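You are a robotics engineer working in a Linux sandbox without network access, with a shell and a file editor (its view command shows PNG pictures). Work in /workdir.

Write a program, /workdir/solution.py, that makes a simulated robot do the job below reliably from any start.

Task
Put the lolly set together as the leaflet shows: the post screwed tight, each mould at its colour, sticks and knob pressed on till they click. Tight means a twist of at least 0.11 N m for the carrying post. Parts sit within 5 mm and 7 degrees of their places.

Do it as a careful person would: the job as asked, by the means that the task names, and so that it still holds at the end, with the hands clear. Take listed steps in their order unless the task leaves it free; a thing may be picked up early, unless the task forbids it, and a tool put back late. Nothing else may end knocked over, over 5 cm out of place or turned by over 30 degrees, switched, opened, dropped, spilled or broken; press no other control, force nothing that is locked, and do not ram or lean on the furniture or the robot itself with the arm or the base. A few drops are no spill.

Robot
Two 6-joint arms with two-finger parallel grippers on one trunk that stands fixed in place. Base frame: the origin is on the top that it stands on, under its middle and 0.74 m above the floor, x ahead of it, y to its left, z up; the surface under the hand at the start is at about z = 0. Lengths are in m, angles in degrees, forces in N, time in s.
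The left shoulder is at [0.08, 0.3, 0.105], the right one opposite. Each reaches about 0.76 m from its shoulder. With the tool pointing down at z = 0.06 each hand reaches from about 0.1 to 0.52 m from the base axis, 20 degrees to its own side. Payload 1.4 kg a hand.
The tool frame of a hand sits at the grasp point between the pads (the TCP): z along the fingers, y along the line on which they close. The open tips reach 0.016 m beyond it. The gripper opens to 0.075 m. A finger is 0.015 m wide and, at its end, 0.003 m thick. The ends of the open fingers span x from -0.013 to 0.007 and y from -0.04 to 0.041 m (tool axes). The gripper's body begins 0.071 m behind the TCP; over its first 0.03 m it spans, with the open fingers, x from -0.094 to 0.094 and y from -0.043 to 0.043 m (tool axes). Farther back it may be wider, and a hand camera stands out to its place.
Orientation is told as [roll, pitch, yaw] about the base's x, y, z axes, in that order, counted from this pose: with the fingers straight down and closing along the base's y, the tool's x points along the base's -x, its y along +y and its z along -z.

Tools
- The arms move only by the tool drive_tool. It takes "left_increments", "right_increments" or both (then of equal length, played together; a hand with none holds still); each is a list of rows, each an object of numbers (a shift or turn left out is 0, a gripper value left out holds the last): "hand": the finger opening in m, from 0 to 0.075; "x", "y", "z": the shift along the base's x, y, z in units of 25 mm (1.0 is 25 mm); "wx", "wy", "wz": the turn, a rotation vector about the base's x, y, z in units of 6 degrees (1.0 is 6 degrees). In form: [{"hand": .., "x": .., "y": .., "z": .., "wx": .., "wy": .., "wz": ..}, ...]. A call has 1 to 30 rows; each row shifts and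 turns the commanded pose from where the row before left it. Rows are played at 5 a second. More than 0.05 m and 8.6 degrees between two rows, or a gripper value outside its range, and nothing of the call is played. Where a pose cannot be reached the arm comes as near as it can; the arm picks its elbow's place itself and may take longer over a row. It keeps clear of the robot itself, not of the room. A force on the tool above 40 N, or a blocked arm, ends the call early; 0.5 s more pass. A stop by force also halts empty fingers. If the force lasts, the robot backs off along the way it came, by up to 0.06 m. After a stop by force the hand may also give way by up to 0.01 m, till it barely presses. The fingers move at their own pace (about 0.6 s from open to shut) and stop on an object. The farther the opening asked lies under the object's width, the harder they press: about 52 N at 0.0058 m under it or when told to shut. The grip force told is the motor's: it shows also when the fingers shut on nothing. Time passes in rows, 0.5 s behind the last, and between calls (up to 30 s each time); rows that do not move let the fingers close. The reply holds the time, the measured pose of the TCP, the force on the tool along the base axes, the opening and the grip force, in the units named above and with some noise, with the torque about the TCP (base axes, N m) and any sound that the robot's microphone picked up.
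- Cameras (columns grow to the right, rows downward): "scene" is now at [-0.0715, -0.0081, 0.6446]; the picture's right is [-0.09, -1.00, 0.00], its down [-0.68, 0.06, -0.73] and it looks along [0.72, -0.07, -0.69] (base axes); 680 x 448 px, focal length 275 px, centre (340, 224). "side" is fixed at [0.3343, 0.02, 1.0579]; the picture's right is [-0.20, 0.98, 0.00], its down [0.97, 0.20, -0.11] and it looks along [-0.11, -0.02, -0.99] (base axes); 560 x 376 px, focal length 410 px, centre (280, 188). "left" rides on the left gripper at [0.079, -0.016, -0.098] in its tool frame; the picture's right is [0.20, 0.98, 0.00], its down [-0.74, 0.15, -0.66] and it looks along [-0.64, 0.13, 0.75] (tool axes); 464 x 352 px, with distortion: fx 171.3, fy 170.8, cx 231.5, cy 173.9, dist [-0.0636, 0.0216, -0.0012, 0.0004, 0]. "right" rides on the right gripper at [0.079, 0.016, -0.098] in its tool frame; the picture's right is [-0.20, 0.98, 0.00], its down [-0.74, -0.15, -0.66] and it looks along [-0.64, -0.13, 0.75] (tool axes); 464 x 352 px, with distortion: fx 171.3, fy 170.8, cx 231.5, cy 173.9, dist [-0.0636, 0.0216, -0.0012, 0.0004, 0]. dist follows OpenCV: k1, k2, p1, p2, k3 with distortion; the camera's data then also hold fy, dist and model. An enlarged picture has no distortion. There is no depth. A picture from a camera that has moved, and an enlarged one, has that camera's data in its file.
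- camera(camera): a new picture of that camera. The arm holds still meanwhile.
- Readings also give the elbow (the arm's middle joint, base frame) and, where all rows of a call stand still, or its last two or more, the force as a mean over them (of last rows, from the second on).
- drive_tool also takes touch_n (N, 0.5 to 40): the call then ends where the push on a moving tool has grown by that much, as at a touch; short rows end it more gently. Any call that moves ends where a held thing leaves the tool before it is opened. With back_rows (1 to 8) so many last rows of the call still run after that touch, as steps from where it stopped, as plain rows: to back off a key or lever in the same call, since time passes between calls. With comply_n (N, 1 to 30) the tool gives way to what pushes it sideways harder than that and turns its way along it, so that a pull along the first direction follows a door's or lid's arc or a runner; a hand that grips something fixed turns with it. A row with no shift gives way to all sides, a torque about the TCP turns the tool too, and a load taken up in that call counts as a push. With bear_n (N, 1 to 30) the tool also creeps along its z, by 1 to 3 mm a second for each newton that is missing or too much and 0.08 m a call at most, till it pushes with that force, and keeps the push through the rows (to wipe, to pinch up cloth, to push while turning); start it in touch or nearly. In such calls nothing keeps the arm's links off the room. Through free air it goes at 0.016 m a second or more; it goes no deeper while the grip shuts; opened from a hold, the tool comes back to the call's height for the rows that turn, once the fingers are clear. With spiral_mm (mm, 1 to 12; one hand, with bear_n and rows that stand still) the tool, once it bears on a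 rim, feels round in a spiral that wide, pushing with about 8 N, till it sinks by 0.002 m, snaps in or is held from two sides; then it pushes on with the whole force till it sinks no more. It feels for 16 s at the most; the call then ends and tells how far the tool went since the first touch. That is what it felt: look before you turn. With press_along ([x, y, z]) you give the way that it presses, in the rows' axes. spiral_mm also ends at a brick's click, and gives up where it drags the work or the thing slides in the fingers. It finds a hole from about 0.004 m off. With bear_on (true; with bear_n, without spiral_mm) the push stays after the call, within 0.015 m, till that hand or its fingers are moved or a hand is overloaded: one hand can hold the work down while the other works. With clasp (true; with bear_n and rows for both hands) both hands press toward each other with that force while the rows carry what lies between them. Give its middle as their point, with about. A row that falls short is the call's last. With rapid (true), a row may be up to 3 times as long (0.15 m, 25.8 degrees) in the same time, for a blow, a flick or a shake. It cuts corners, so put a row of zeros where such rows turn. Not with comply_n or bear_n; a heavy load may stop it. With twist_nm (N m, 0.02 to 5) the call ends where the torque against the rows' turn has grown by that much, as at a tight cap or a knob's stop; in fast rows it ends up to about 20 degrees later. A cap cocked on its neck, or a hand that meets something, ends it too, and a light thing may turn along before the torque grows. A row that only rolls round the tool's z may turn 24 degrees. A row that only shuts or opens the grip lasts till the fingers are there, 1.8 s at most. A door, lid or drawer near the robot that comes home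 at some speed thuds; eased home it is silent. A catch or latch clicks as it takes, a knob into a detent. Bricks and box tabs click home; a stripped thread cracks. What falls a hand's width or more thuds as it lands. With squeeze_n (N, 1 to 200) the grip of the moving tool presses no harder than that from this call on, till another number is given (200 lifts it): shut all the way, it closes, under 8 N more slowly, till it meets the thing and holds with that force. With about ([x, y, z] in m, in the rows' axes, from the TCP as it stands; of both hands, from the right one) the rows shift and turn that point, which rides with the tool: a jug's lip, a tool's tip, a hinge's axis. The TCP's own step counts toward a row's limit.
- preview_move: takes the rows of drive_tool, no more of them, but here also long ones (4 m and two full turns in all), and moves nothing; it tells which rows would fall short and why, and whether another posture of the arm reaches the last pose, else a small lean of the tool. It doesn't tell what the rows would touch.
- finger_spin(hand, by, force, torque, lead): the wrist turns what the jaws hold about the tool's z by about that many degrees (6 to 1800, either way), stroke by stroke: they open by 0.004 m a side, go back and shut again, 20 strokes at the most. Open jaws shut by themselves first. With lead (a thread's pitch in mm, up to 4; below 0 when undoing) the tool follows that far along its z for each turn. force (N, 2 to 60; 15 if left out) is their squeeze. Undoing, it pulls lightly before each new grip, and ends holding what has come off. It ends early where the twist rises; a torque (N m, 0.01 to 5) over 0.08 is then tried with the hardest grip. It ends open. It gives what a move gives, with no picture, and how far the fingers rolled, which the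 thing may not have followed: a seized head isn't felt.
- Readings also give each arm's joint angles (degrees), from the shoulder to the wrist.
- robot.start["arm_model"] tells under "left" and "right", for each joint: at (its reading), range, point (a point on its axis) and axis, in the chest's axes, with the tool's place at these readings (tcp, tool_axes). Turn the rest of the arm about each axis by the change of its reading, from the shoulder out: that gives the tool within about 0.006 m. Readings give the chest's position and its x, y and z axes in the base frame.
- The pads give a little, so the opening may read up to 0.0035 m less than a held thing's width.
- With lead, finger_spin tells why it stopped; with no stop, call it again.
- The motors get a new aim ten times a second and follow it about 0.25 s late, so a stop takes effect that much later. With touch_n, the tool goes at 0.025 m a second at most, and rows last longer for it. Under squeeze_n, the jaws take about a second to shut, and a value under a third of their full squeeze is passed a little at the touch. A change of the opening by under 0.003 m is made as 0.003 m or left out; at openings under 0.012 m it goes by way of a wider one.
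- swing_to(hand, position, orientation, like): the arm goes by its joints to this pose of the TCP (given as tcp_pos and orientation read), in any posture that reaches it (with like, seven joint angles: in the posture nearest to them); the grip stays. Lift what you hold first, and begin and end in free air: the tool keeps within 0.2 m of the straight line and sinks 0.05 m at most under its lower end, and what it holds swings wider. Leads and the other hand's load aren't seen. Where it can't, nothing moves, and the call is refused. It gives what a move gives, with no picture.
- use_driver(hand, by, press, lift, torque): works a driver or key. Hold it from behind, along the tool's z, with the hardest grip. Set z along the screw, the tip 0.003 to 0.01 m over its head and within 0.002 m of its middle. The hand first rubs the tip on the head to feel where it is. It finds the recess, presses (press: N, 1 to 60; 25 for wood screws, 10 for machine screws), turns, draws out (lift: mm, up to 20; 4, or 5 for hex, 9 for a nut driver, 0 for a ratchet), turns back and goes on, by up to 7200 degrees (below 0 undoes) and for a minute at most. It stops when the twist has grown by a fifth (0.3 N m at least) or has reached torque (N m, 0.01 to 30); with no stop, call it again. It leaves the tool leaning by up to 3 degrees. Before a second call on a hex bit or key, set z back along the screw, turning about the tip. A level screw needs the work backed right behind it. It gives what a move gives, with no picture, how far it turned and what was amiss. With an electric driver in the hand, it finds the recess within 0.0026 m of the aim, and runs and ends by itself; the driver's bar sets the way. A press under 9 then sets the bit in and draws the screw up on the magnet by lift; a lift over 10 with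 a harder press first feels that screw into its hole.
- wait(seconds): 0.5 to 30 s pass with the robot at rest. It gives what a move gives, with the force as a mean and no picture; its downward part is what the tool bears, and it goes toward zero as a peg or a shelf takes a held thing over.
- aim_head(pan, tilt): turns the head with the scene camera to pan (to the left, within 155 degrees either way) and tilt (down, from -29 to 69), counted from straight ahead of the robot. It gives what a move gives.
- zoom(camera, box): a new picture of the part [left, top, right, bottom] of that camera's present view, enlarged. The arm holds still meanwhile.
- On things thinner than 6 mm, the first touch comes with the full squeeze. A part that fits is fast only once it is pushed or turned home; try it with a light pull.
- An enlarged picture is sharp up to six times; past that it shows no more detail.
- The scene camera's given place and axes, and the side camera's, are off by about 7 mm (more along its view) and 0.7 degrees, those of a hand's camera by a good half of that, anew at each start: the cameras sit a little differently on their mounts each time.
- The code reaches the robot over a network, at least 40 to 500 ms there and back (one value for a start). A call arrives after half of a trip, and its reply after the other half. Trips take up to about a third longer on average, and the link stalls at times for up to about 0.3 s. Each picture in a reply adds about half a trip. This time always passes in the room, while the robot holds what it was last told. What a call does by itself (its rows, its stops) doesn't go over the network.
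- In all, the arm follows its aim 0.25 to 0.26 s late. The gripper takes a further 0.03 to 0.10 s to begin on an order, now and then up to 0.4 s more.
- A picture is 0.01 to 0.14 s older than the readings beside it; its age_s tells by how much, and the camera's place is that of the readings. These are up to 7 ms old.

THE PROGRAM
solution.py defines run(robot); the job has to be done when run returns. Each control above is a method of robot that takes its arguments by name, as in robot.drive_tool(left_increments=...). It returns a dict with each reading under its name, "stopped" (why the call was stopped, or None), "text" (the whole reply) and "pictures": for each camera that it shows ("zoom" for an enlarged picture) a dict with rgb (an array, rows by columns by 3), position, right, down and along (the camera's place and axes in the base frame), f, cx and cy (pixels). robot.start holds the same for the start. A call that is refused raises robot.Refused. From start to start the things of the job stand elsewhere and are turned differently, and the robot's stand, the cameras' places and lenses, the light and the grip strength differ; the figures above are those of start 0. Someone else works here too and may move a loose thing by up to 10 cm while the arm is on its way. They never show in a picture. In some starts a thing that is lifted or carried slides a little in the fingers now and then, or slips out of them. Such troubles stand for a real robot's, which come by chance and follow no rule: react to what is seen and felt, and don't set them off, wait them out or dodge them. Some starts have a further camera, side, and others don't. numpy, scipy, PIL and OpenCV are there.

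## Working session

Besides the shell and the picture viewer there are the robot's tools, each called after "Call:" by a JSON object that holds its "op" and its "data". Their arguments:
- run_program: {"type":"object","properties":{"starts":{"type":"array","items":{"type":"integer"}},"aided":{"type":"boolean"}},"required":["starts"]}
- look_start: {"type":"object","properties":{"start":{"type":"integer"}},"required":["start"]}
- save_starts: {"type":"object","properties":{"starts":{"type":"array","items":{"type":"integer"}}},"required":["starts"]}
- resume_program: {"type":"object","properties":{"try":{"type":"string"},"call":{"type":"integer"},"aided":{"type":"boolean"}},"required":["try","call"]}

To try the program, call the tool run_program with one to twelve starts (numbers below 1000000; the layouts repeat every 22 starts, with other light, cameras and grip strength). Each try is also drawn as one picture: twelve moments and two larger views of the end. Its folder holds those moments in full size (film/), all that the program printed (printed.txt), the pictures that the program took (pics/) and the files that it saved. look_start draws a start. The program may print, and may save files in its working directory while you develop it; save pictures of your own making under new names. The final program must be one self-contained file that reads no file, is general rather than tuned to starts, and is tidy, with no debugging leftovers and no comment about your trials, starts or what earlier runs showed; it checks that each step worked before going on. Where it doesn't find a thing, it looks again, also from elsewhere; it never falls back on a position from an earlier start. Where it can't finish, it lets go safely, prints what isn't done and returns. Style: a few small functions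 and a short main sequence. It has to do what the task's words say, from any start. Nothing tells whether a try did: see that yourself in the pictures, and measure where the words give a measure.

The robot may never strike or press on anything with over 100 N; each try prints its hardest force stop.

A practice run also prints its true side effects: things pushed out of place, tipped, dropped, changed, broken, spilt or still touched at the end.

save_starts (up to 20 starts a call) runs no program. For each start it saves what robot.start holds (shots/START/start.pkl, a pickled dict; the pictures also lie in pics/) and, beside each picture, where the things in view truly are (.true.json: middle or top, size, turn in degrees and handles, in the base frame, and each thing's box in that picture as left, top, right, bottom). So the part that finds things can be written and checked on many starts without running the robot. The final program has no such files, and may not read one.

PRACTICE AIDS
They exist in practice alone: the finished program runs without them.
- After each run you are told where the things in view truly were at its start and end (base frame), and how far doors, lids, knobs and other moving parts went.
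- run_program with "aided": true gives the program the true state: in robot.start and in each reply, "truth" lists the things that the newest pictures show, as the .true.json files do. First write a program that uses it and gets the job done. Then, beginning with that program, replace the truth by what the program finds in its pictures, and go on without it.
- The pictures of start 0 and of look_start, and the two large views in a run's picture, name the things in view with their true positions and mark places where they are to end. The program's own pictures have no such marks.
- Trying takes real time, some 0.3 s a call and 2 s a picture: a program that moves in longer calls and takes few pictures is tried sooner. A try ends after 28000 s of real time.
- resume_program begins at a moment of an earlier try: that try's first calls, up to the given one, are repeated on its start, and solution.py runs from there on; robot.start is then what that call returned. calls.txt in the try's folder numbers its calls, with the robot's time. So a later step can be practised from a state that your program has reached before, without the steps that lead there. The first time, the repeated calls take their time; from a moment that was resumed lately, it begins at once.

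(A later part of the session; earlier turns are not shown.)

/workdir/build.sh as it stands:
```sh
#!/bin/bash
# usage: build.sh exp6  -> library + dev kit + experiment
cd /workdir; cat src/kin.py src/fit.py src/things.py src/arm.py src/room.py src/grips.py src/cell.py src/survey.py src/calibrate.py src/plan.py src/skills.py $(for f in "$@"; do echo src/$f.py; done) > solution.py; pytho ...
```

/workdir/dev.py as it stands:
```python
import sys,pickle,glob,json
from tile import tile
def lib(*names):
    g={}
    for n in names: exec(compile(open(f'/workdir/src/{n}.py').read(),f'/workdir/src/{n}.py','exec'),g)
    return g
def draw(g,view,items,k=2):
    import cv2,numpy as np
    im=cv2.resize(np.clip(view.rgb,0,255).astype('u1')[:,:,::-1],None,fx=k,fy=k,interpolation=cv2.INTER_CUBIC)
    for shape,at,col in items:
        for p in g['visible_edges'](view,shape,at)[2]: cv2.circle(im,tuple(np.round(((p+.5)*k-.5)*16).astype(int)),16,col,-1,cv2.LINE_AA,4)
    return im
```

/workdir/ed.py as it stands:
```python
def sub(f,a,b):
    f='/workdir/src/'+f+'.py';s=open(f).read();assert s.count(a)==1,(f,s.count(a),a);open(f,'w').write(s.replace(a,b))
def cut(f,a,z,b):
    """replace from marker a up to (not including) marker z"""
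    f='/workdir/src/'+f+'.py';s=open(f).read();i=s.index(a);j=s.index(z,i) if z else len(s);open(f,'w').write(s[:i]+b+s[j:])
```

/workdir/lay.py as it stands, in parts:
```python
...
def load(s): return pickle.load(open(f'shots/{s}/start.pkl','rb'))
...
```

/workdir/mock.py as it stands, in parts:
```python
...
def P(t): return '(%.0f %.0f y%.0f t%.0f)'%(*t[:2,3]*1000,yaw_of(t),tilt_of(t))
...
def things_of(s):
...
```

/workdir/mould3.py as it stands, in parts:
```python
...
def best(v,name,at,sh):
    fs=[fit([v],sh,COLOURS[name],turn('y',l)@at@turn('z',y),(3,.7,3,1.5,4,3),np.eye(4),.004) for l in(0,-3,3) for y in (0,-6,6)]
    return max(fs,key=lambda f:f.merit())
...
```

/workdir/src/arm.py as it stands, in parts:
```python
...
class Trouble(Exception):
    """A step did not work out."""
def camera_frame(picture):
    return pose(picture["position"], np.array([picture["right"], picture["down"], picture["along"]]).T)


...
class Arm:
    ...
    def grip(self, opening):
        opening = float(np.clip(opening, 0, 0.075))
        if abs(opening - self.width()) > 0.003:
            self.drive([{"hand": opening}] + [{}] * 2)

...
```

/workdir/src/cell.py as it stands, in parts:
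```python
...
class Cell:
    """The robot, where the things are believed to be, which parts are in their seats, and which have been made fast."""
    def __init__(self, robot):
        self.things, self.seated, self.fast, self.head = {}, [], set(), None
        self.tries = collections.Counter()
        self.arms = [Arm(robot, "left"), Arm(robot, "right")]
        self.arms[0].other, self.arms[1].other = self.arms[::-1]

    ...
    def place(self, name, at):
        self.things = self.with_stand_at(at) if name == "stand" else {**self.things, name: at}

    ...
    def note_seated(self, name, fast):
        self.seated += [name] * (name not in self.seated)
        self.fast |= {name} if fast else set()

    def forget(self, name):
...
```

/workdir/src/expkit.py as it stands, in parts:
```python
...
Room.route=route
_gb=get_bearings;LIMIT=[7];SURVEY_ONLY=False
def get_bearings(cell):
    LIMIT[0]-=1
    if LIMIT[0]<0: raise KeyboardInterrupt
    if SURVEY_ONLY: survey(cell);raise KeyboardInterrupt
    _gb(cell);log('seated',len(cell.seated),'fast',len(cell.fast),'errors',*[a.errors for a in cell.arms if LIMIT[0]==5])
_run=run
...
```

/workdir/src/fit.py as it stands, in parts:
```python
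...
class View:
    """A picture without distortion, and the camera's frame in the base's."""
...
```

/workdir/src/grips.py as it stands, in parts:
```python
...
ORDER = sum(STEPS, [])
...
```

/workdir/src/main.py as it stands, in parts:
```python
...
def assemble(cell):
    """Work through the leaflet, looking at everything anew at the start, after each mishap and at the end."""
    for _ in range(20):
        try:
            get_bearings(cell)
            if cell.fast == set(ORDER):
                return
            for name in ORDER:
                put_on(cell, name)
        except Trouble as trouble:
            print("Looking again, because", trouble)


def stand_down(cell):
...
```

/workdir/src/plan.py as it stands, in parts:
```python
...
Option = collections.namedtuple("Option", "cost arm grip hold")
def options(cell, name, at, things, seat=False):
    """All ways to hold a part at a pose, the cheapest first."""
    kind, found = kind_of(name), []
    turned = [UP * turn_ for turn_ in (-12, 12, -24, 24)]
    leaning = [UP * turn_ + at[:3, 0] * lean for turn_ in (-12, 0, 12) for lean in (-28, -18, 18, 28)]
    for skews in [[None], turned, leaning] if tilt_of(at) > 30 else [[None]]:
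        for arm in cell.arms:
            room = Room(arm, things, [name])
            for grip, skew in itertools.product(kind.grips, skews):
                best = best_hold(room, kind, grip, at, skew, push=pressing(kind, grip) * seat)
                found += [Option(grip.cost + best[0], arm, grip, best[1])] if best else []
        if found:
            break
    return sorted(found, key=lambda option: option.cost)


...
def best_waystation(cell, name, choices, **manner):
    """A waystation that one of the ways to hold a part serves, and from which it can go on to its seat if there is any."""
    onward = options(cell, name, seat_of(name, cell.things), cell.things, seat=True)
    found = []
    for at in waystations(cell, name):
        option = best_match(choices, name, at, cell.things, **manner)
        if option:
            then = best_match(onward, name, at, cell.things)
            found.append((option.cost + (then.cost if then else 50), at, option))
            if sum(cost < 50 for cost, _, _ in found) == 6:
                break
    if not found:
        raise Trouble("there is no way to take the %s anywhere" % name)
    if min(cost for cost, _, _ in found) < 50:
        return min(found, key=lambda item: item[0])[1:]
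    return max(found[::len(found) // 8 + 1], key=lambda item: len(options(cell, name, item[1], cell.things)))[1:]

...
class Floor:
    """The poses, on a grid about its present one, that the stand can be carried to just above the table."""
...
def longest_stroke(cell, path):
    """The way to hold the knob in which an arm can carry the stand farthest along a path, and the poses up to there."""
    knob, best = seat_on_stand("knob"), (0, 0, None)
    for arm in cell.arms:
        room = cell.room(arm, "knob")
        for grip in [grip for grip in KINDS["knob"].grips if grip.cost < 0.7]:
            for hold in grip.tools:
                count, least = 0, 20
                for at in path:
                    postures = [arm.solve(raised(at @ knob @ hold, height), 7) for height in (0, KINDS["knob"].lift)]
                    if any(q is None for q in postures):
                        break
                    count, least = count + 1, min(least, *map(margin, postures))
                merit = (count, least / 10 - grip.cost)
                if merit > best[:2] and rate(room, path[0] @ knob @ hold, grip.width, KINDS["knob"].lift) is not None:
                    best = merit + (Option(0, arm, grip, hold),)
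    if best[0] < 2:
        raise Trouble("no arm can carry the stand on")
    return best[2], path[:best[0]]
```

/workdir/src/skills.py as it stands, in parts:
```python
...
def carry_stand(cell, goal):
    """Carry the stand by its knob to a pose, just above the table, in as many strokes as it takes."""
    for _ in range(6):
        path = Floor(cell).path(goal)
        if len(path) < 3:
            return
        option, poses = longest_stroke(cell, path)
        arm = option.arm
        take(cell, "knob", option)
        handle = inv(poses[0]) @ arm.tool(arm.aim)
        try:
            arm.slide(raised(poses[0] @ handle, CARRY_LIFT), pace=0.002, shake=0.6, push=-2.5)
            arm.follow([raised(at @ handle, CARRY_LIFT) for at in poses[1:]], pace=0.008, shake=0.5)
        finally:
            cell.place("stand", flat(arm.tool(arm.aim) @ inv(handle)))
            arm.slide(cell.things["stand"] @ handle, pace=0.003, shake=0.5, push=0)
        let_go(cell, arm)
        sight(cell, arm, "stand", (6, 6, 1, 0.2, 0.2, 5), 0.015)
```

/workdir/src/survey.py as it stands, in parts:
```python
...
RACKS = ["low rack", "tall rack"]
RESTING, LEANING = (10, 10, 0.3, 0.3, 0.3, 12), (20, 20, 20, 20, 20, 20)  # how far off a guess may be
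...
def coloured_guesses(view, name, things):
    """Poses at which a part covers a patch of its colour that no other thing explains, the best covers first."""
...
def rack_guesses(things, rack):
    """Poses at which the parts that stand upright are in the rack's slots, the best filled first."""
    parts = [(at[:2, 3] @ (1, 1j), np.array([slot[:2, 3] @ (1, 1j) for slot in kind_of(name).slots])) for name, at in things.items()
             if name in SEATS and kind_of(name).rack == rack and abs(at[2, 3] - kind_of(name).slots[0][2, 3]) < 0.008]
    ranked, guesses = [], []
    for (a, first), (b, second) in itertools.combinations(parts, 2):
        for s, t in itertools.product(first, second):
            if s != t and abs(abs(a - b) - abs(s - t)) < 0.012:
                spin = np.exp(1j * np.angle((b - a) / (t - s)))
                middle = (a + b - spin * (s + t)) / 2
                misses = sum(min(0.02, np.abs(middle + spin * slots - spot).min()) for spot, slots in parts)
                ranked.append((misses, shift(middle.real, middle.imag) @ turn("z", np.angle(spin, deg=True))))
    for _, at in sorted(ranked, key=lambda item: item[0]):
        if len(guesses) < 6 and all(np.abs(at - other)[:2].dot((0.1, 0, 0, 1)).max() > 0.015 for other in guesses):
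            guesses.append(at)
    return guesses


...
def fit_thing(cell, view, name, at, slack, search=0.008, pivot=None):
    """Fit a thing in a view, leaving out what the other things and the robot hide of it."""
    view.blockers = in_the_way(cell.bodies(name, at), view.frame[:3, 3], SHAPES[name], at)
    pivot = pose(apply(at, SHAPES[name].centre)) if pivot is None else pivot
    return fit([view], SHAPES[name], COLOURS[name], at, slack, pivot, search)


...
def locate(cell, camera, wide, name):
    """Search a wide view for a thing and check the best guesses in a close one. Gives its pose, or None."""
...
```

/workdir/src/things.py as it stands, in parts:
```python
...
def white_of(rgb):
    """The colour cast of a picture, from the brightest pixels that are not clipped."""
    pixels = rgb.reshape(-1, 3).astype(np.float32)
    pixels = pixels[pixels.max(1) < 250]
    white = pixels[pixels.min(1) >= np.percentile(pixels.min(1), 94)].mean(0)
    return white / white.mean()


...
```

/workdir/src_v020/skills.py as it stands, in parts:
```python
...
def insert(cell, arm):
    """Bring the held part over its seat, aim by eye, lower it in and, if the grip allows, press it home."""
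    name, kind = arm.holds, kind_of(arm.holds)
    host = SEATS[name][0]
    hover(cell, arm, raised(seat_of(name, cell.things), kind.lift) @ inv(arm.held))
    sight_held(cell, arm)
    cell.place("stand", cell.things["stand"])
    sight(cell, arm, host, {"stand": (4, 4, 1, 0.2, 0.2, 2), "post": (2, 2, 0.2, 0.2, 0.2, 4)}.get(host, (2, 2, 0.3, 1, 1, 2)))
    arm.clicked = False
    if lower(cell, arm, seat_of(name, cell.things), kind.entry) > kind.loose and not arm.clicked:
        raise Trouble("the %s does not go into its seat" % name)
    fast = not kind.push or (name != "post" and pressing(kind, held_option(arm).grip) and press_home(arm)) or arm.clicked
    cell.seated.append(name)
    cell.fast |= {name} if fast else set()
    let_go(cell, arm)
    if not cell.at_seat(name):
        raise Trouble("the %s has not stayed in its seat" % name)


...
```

```bash
cd /workdir; python - <<'E'
from ed import *
sub('skills','''        path = Floor(cell).path(goal)
''','''        cell.place("stand", cell.things["stand"])
        path = Floor(cell).path(goal)
''')
sub('cell','''        self.tries = collections.Counter()
''','''        self.tries, self.mishaps, self.random = collections.Counter(), 0, np.random.default_rng(0)
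''')
sub('cell','''        self.fast |= {name} if fast else set()
''','''        if fast and name not in self.fast:
            self.fast.add(name)
            self.mishaps = 0

    def whim(self):
        """A random cost that grows with each further mishap on one part, so that other ways get tried."""
        return self.random.uniform(0, max(0, self.mishaps - 1))
''')
sub('plan','Option(grip.cost + best[0], arm, grip, best[1])','Option(grip.cost + best[0] + cell.whim(), arm, grip, best[1])')
sub('plan','found.append((option.cost + (then.cost if then else 50), at, option))','found.append((option.cost + (then.cost + cell.whim() if then else 50), at, option))')
sub('plan','merit = (count, least / 10 - grip.cost)','merit = (count - round(2 * cell.whim()), least / 10 - grip.cost)')
sub('plan','''                    best = merit + (Option(0, arm, grip, hold),)
    if best[0] < 2:
        raise Trouble("no arm can carry the stand on")
    return best[2], path[:best[0]]''','''                    best = merit + (Option(0, arm, grip, hold), path[:count])
    if best[0] < 2:
        raise Trouble("no arm can carry the stand on")
    return best[2:]''')
sub('main','''            print("Looking again, because", trouble)
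''','''            print("Looking again, because", trouble)
            cell.mishaps += 1
''')
sub('expkit','LIMIT=[7]','LIMIT=[12]')
sub('expkit','if LIMIT[0]==5','if LIMIT[0]==10')
E
(timeout 570 python mock.py 5 1 2 4 6 7 > /tmp/m1.txt 2>&1 &  timeout 570 python mock.py 13 8 9 10 15 16 > /tmp/m2.txt 2>&1; wait); cat /tmp/m1.txt /tmp/m2.txt
```

```text
5 cpu 98s sim 2041s calls 728 pp:r20 pp:r20 kk:r25 ym:l35 om:l40 rm:l30 |(226 -36 y162 t0) kk:r40 kk:l30 ys:r20 os:r45 rs:r90 via(136 153 y-30 t108) rs:l90 via(132 160 y-90 t108) rs:l70 rs:r20 |(226 -56 y-169 t0) kk:l30 pm:l35 bm:l50 gm:l20 |(366 -76 y-34 t0) kk:r40 kk:l35 ps:r25 bs:l75 bs:r45 gs:r20 
   The lolly set is put together.
1 cpu 50s sim 1669s calls 607 pp:r35 pp:r25 kk:r30 ym:l35 om:l50 rm:l45 ys:r35 os:r45 rs:r20 |(308 0 y-139 t0) kk:r40 pm:l35 bm:l50 gm:l35 |(308 -0 y-42 t0) kk:l40 ps:r20 bs:l75 bs:r45 gs:r20 
   The lolly set is put together.
2 cpu 34s sim 1697s calls 619 pp:r35 pp:r20 kk:r25 ym:l35 om:l50 rm:l30 |(275 22 y144 t0) kk:r40 kk:l30 ys:r20 os:r60 rs:r20 pm:l5 bm:l45 gm:l20 |(205 62 y-21 t0) kk:l40 kk:l35 ps:r20 bs:r45 gs:r20 
   The lolly set is put together.
4 cpu 45s sim 1873s calls 679 pp:r25 pp:l25 kk:r30 |(232 -47 y28 t0) kk:l40 kk:l35 ym:l35 om:l50 rm:l35 |(262 33 y149 t0) kk:r40 kk:l30 ys:r20 os:r45 rs:r20 |(262 -27 y-151 t0) kk:l40 pm:l35 bm:l50 gm:l35 |(262 33 y-31 t0) kk:r40 kk:l30 ps:r20 bs:r45 gs:r20 
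   The lolly set is put together.
6 cpu 38s sim 1684s calls 615 pp:r25 pp:r25 kk:r30 |(207 -43 y42 t0) kk:r35 ym:l35 om:l50 rm:l20 |(267 27 y148 t0) kk:l40 ys:r20 os:r45 rs:r20 pm:l5 bm:l45 gm:l20 |(237 47 y-25 t0) kk:l40 kk:l35 ps:r20 bs:r45 gs:r20 
   The lolly set is put together.
7 cpu 53s sim 1801s calls 654 pp:r25 pp:l25 kk:r25 |(231 -51 y28 t0) kk:l40 kk:r30 ym:l45 om:l50 rm:l20 |(261 9 y148 t0) kk:r40 ys:r20 os:r45 rs:r20 |(251 -41 y-153 t0) kk:l40 pm:l35 bm:l50 gm:l30 |(261 9 y-32 t0) kk:r40 ps:r20 bs:r45 gs:r20 
   The lolly set is put together.
13 cpu 99s sim 2094s calls 743 pp:r20 pp:r20 kk:r25 |(215 -46 y43 t0) kk:r35 ym:l35 om:l50 rm:l20 |(335 -36 y148 t0) kk:l40 ys:r20 os:r45 rs:r70 via(176 113 y-30 t108) |(315 -36 y28 t0) kk:l40 kk:r30 rs:l80 rs:l20 |(235 -46 y-152 t0) kk:l40 kk:r40 pm:l15 bm:l50 gm:l35 |(335 -36 y-32 t0) kk:r40 kk:r30 ps:r20 bs:l75 bs:r45 gs:r20 
   The lolly set is put together.
8 cpu 42s sim 1708s calls 615 pp:r30 pp:r25 kk:r30 |(248 -38 y29 t0) kk:r40 ym:l35 om:l50 rm:l35 |(258 32 y149 t0) kk:r40 ys:r20 os:r45 rs:r20 pm:l5 bm:l45 gm:l20 |(218 52 y-24 t0) kk:r40 kk:l35 ps:r20 bs:r45 gs:r20 
   The lolly set is put together.
9 cpu 49s sim 1774s calls 647 pp:r40 pp:l25 kk:r30 ym:l30 om:l40 rm:l30 |(230 39 y151 t0) kk:r40 kk:l30 ys:r20 os:r60 rs:r20 |(220 -51 y-157 t0) kk:r35 pm:l35 bm:l50 gm:l35 |(230 39 y-29 t0) kk:r35 kk:l30 ps:r20 bs:r45 gs:r20 
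   The lolly set is put together.
10 cpu 45s sim 1813s calls 657 pp:r35 pp:l25 kk:r40 kk:l30 |(191 -56 y37 t0) kk:l40 kk:l30 ym:l45 om:l50 rm:l20 |(291 14 y143 t0) kk:l40 ys:r20 os:r45 rs:r20 |(301 -6 y-142 t0) kk:l40 pm:l35 bm:l50 gm:l35 |(331 -16 y-45 t0) kk:l40 ps:r20 bs:r45 gs:r20 
   The lolly set is put together.
15 cpu 45s sim 1713s calls 627 pp:r30 pp:r30 kk:r35 |(300 -1 y35 t0) kk:r40 kk:r30 ym:l35 om:l50 rm:l35 |(310 -1 y140 t0) kk:l40 ys:r20 os:r45 rs:r20 |(300 -1 y-145 t0) kk:l40 pm:l35 bm:l50 gm:l35 |(310 -1 y-40 t0) kk:l40 ps:r20 bs:r45 gs:r20 
   The lolly set is put together.
16 cpu 49s sim 1862s calls 674 pp:r35 pp:r25 kk:r30 |(224 -47 y24 t0) kk:l40 kk:l40 ym:l35 om:l50 rm:l35 |(244 43 y152 t0) kk:r40 kk:l30 ys:r20 os:r60 rs:r20 |(224 -47 y-155 t0) kk:r35 pm:l35 bm:l50 gm:l35 |(244 43 y-28 t0) kk:r40 kk:l30 ps:r20 bs:r45 gs:r20 
   The lolly set is put together.
```

```bash
cd /workdir; cat > sv2.py <<'E'
from mock import *
for s in (4,7,12,0):
    f=f'runs/020_start{s}/pics/011_zoom';p=json.load(open(f+'.json'));p['rgb']=cv2.imread(f+'.png')[:,:,::-1];wide=View(p,camera_frame(p),white_of(p['rgb']))
    cell=Cell(types.SimpleNamespace(start=load(s)));T=things_of(s);cell.things={'stand':T['stand']}
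    for a in cell.arms: a.joints=lambda a=a:a.park
    for name in ORDER[2:]:
        for at in coloured_guesses(wide,name,dict(cell.things))[:1]: cell.things[name]=fit_thing(cell,wide,name,at,RESTING).at
    cam=types.SimpleNamespace(look=lambda *a:wide)
    for r in RACKS:
        G=rack_guesses(cell.things,r);at=locate(cell,cam,wide,r)
        print(s,r,P(T[r]),[P(a) for a in G],'->',None if at is None else (P(at),round(fit_thing(cell,wide,r,at,RESTING).share,2)))
E
python sv2.py; ./build.sh main devkit expkit
```

```text
4 low rack (362 242 y-88 t0) ['(366 250 y92 t0)', '(366 250 y-88 t0)', '(369 176 y-88 t0)', '(369 176 y92 t0)', '(330 214 y178 t0)', '(330 214 y-2 t0)'] -> ('(360 248 y92 t0)', np.float64(0.85))
4 tall rack (349 -272 y-104 t0) ['(347 -272 y-104 t0)', '(260 -251 y76 t0)', '(278 -179 y76 t0)', '(365 -200 y-104 t0)', '(242 -323 y76 t0)', '(330 -345 y-104 t0)'] -> ('(347 -273 y-104 t0)', np.float64(0.79))
7 low rack (348 219 y100 t0) ['(355 225 y-75 t0)', '(355 225 y105 t0)', '(432 246 y-75 t0)', '(432 246 y105 t0)', '(335 300 y102 t0)', '(335 300 y-78 t0)'] -> ('(356 227 y-79 t0)', np.float64(0.89))
7 tall rack (356 -273 y-99 t0) ['(275 -259 y82 t0)', '(364 -271 y-98 t0)', '(354 -344 y-98 t0)', '(265 -332 y82 t0)', '(374 -197 y-98 t0)', '(285 -185 y82 t0)'] -> ('(365 -271 y-98 t0)', np.float64(0.81))
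12 low rack (360 245 y90 t0) ['(377 253 y-90 t0)', '(377 253 y90 t0)', '(378 328 y90 t0)', '(378 328 y-90 t0)', '(456 253 y-90 t0)', '(456 253 y90 t0)'] -> ('(380 252 y-90 t0)', np.float64(0.82))
12 tall rack (370 -265 y-90 t0) ['(289 -264 y89 t0)', '(379 -264 y-91 t0)', '(288 -338 y89 t0)', '(378 -339 y-91 t0)', '(375 -260 y-5 t0)', '(293 -343 y175 t0)'] -> ('(381 -266 y-90 t0)', np.float64(0.83))
0 low rack (355 245 y-89 t0) ['(359 260 y91 t0)', '(359 260 y-89 t0)', '(360 186 y91 t0)', '(360 186 y-89 t0)', '(359 332 y88 t0)', '(359 332 y-92 t0)'] -> ('(364 326 y90 t0)', np.float64(0.67))
0 tall rack (361 -289 y-94 t0) ['(359 -266 y-94 t0)', '(270 -259 y86 t0)', '(354 -339 y-94 t0)', '(264 -332 y86 t0)', '(347 -346 y176 t0)', '(280 -251 y-4 t0)'] -> ('(365 -262 y-93 t0)', np.float64(0.69))
```

```bash
cd /workdir; python - <<'E'
from ed import *
sub('survey','''    for _, at in sorted(ranked, key=lambda item: item[0]):
        if len(guesses) < 6 and all(np.abs(at - other)[:2].dot((0.1, 0, 0, 1)).max() > 0.015 for other in guesses):
            guesses.append(at)
''','''    ranked.sort(key=lambda item: item[0])
    for misses, at in ranked:
        if misses < ranked[0][0] + 0.012 and all(np.abs(at - other)[:2].dot((0.1, 0, 0, 1)).max() > 0.015 for other in guesses):
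            guesses.append(at)
''')
sub('survey','in the rack\'s slots, the best filled first."""','in the rack\'s slots, as many of them as may be."""')
E
python sv2.py | cut -c1-200; ./build.sh main devkit expkit; nohup python mock.py 11 17 18 19 20 21 > /tmp/m1.txt 2>&1 &
```

```text
4 low rack (362 242 y-88 t0) ['(366 250 y92 t0)', '(366 250 y-88 t0)'] -> ('(360 248 y92 t0)', np.float64(0.85))
4 tall rack (349 -272 y-104 t0) ['(347 -272 y-104 t0)', '(260 -251 y76 t0)'] -> ('(347 -273 y-104 t0)', np.float64(0.79))
7 low rack (348 219 y100 t0) ['(355 225 y-75 t0)', '(355 225 y105 t0)'] -> ('(356 227 y-79 t0)', np.float64(0.89))
7 tall rack (356 -273 y-99 t0) ['(275 -259 y82 t0)', '(364 -271 y-98 t0)'] -> ('(365 -271 y-98 t0)', np.float64(0.81))
12 low rack (360 245 y90 t0) ['(377 253 y-90 t0)', '(377 253 y90 t0)'] -> ('(380 252 y-90 t0)', np.float64(0.82))
12 tall rack (370 -265 y-90 t0) ['(289 -264 y89 t0)', '(379 -264 y-91 t0)'] -> ('(381 -266 y-90 t0)', np.float64(0.83))
0 low rack (355 245 y-89 t0) ['(359 260 y91 t0)', '(359 260 y-89 t0)'] -> ('(362 260 y93 t0)', np.float64(0.8))
0 tall rack (361 -289 y-94 t0) ['(359 -266 y-94 t0)', '(270 -259 y86 t0)'] -> ('(365 -262 y-93 t0)', np.float64(0.69))
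```

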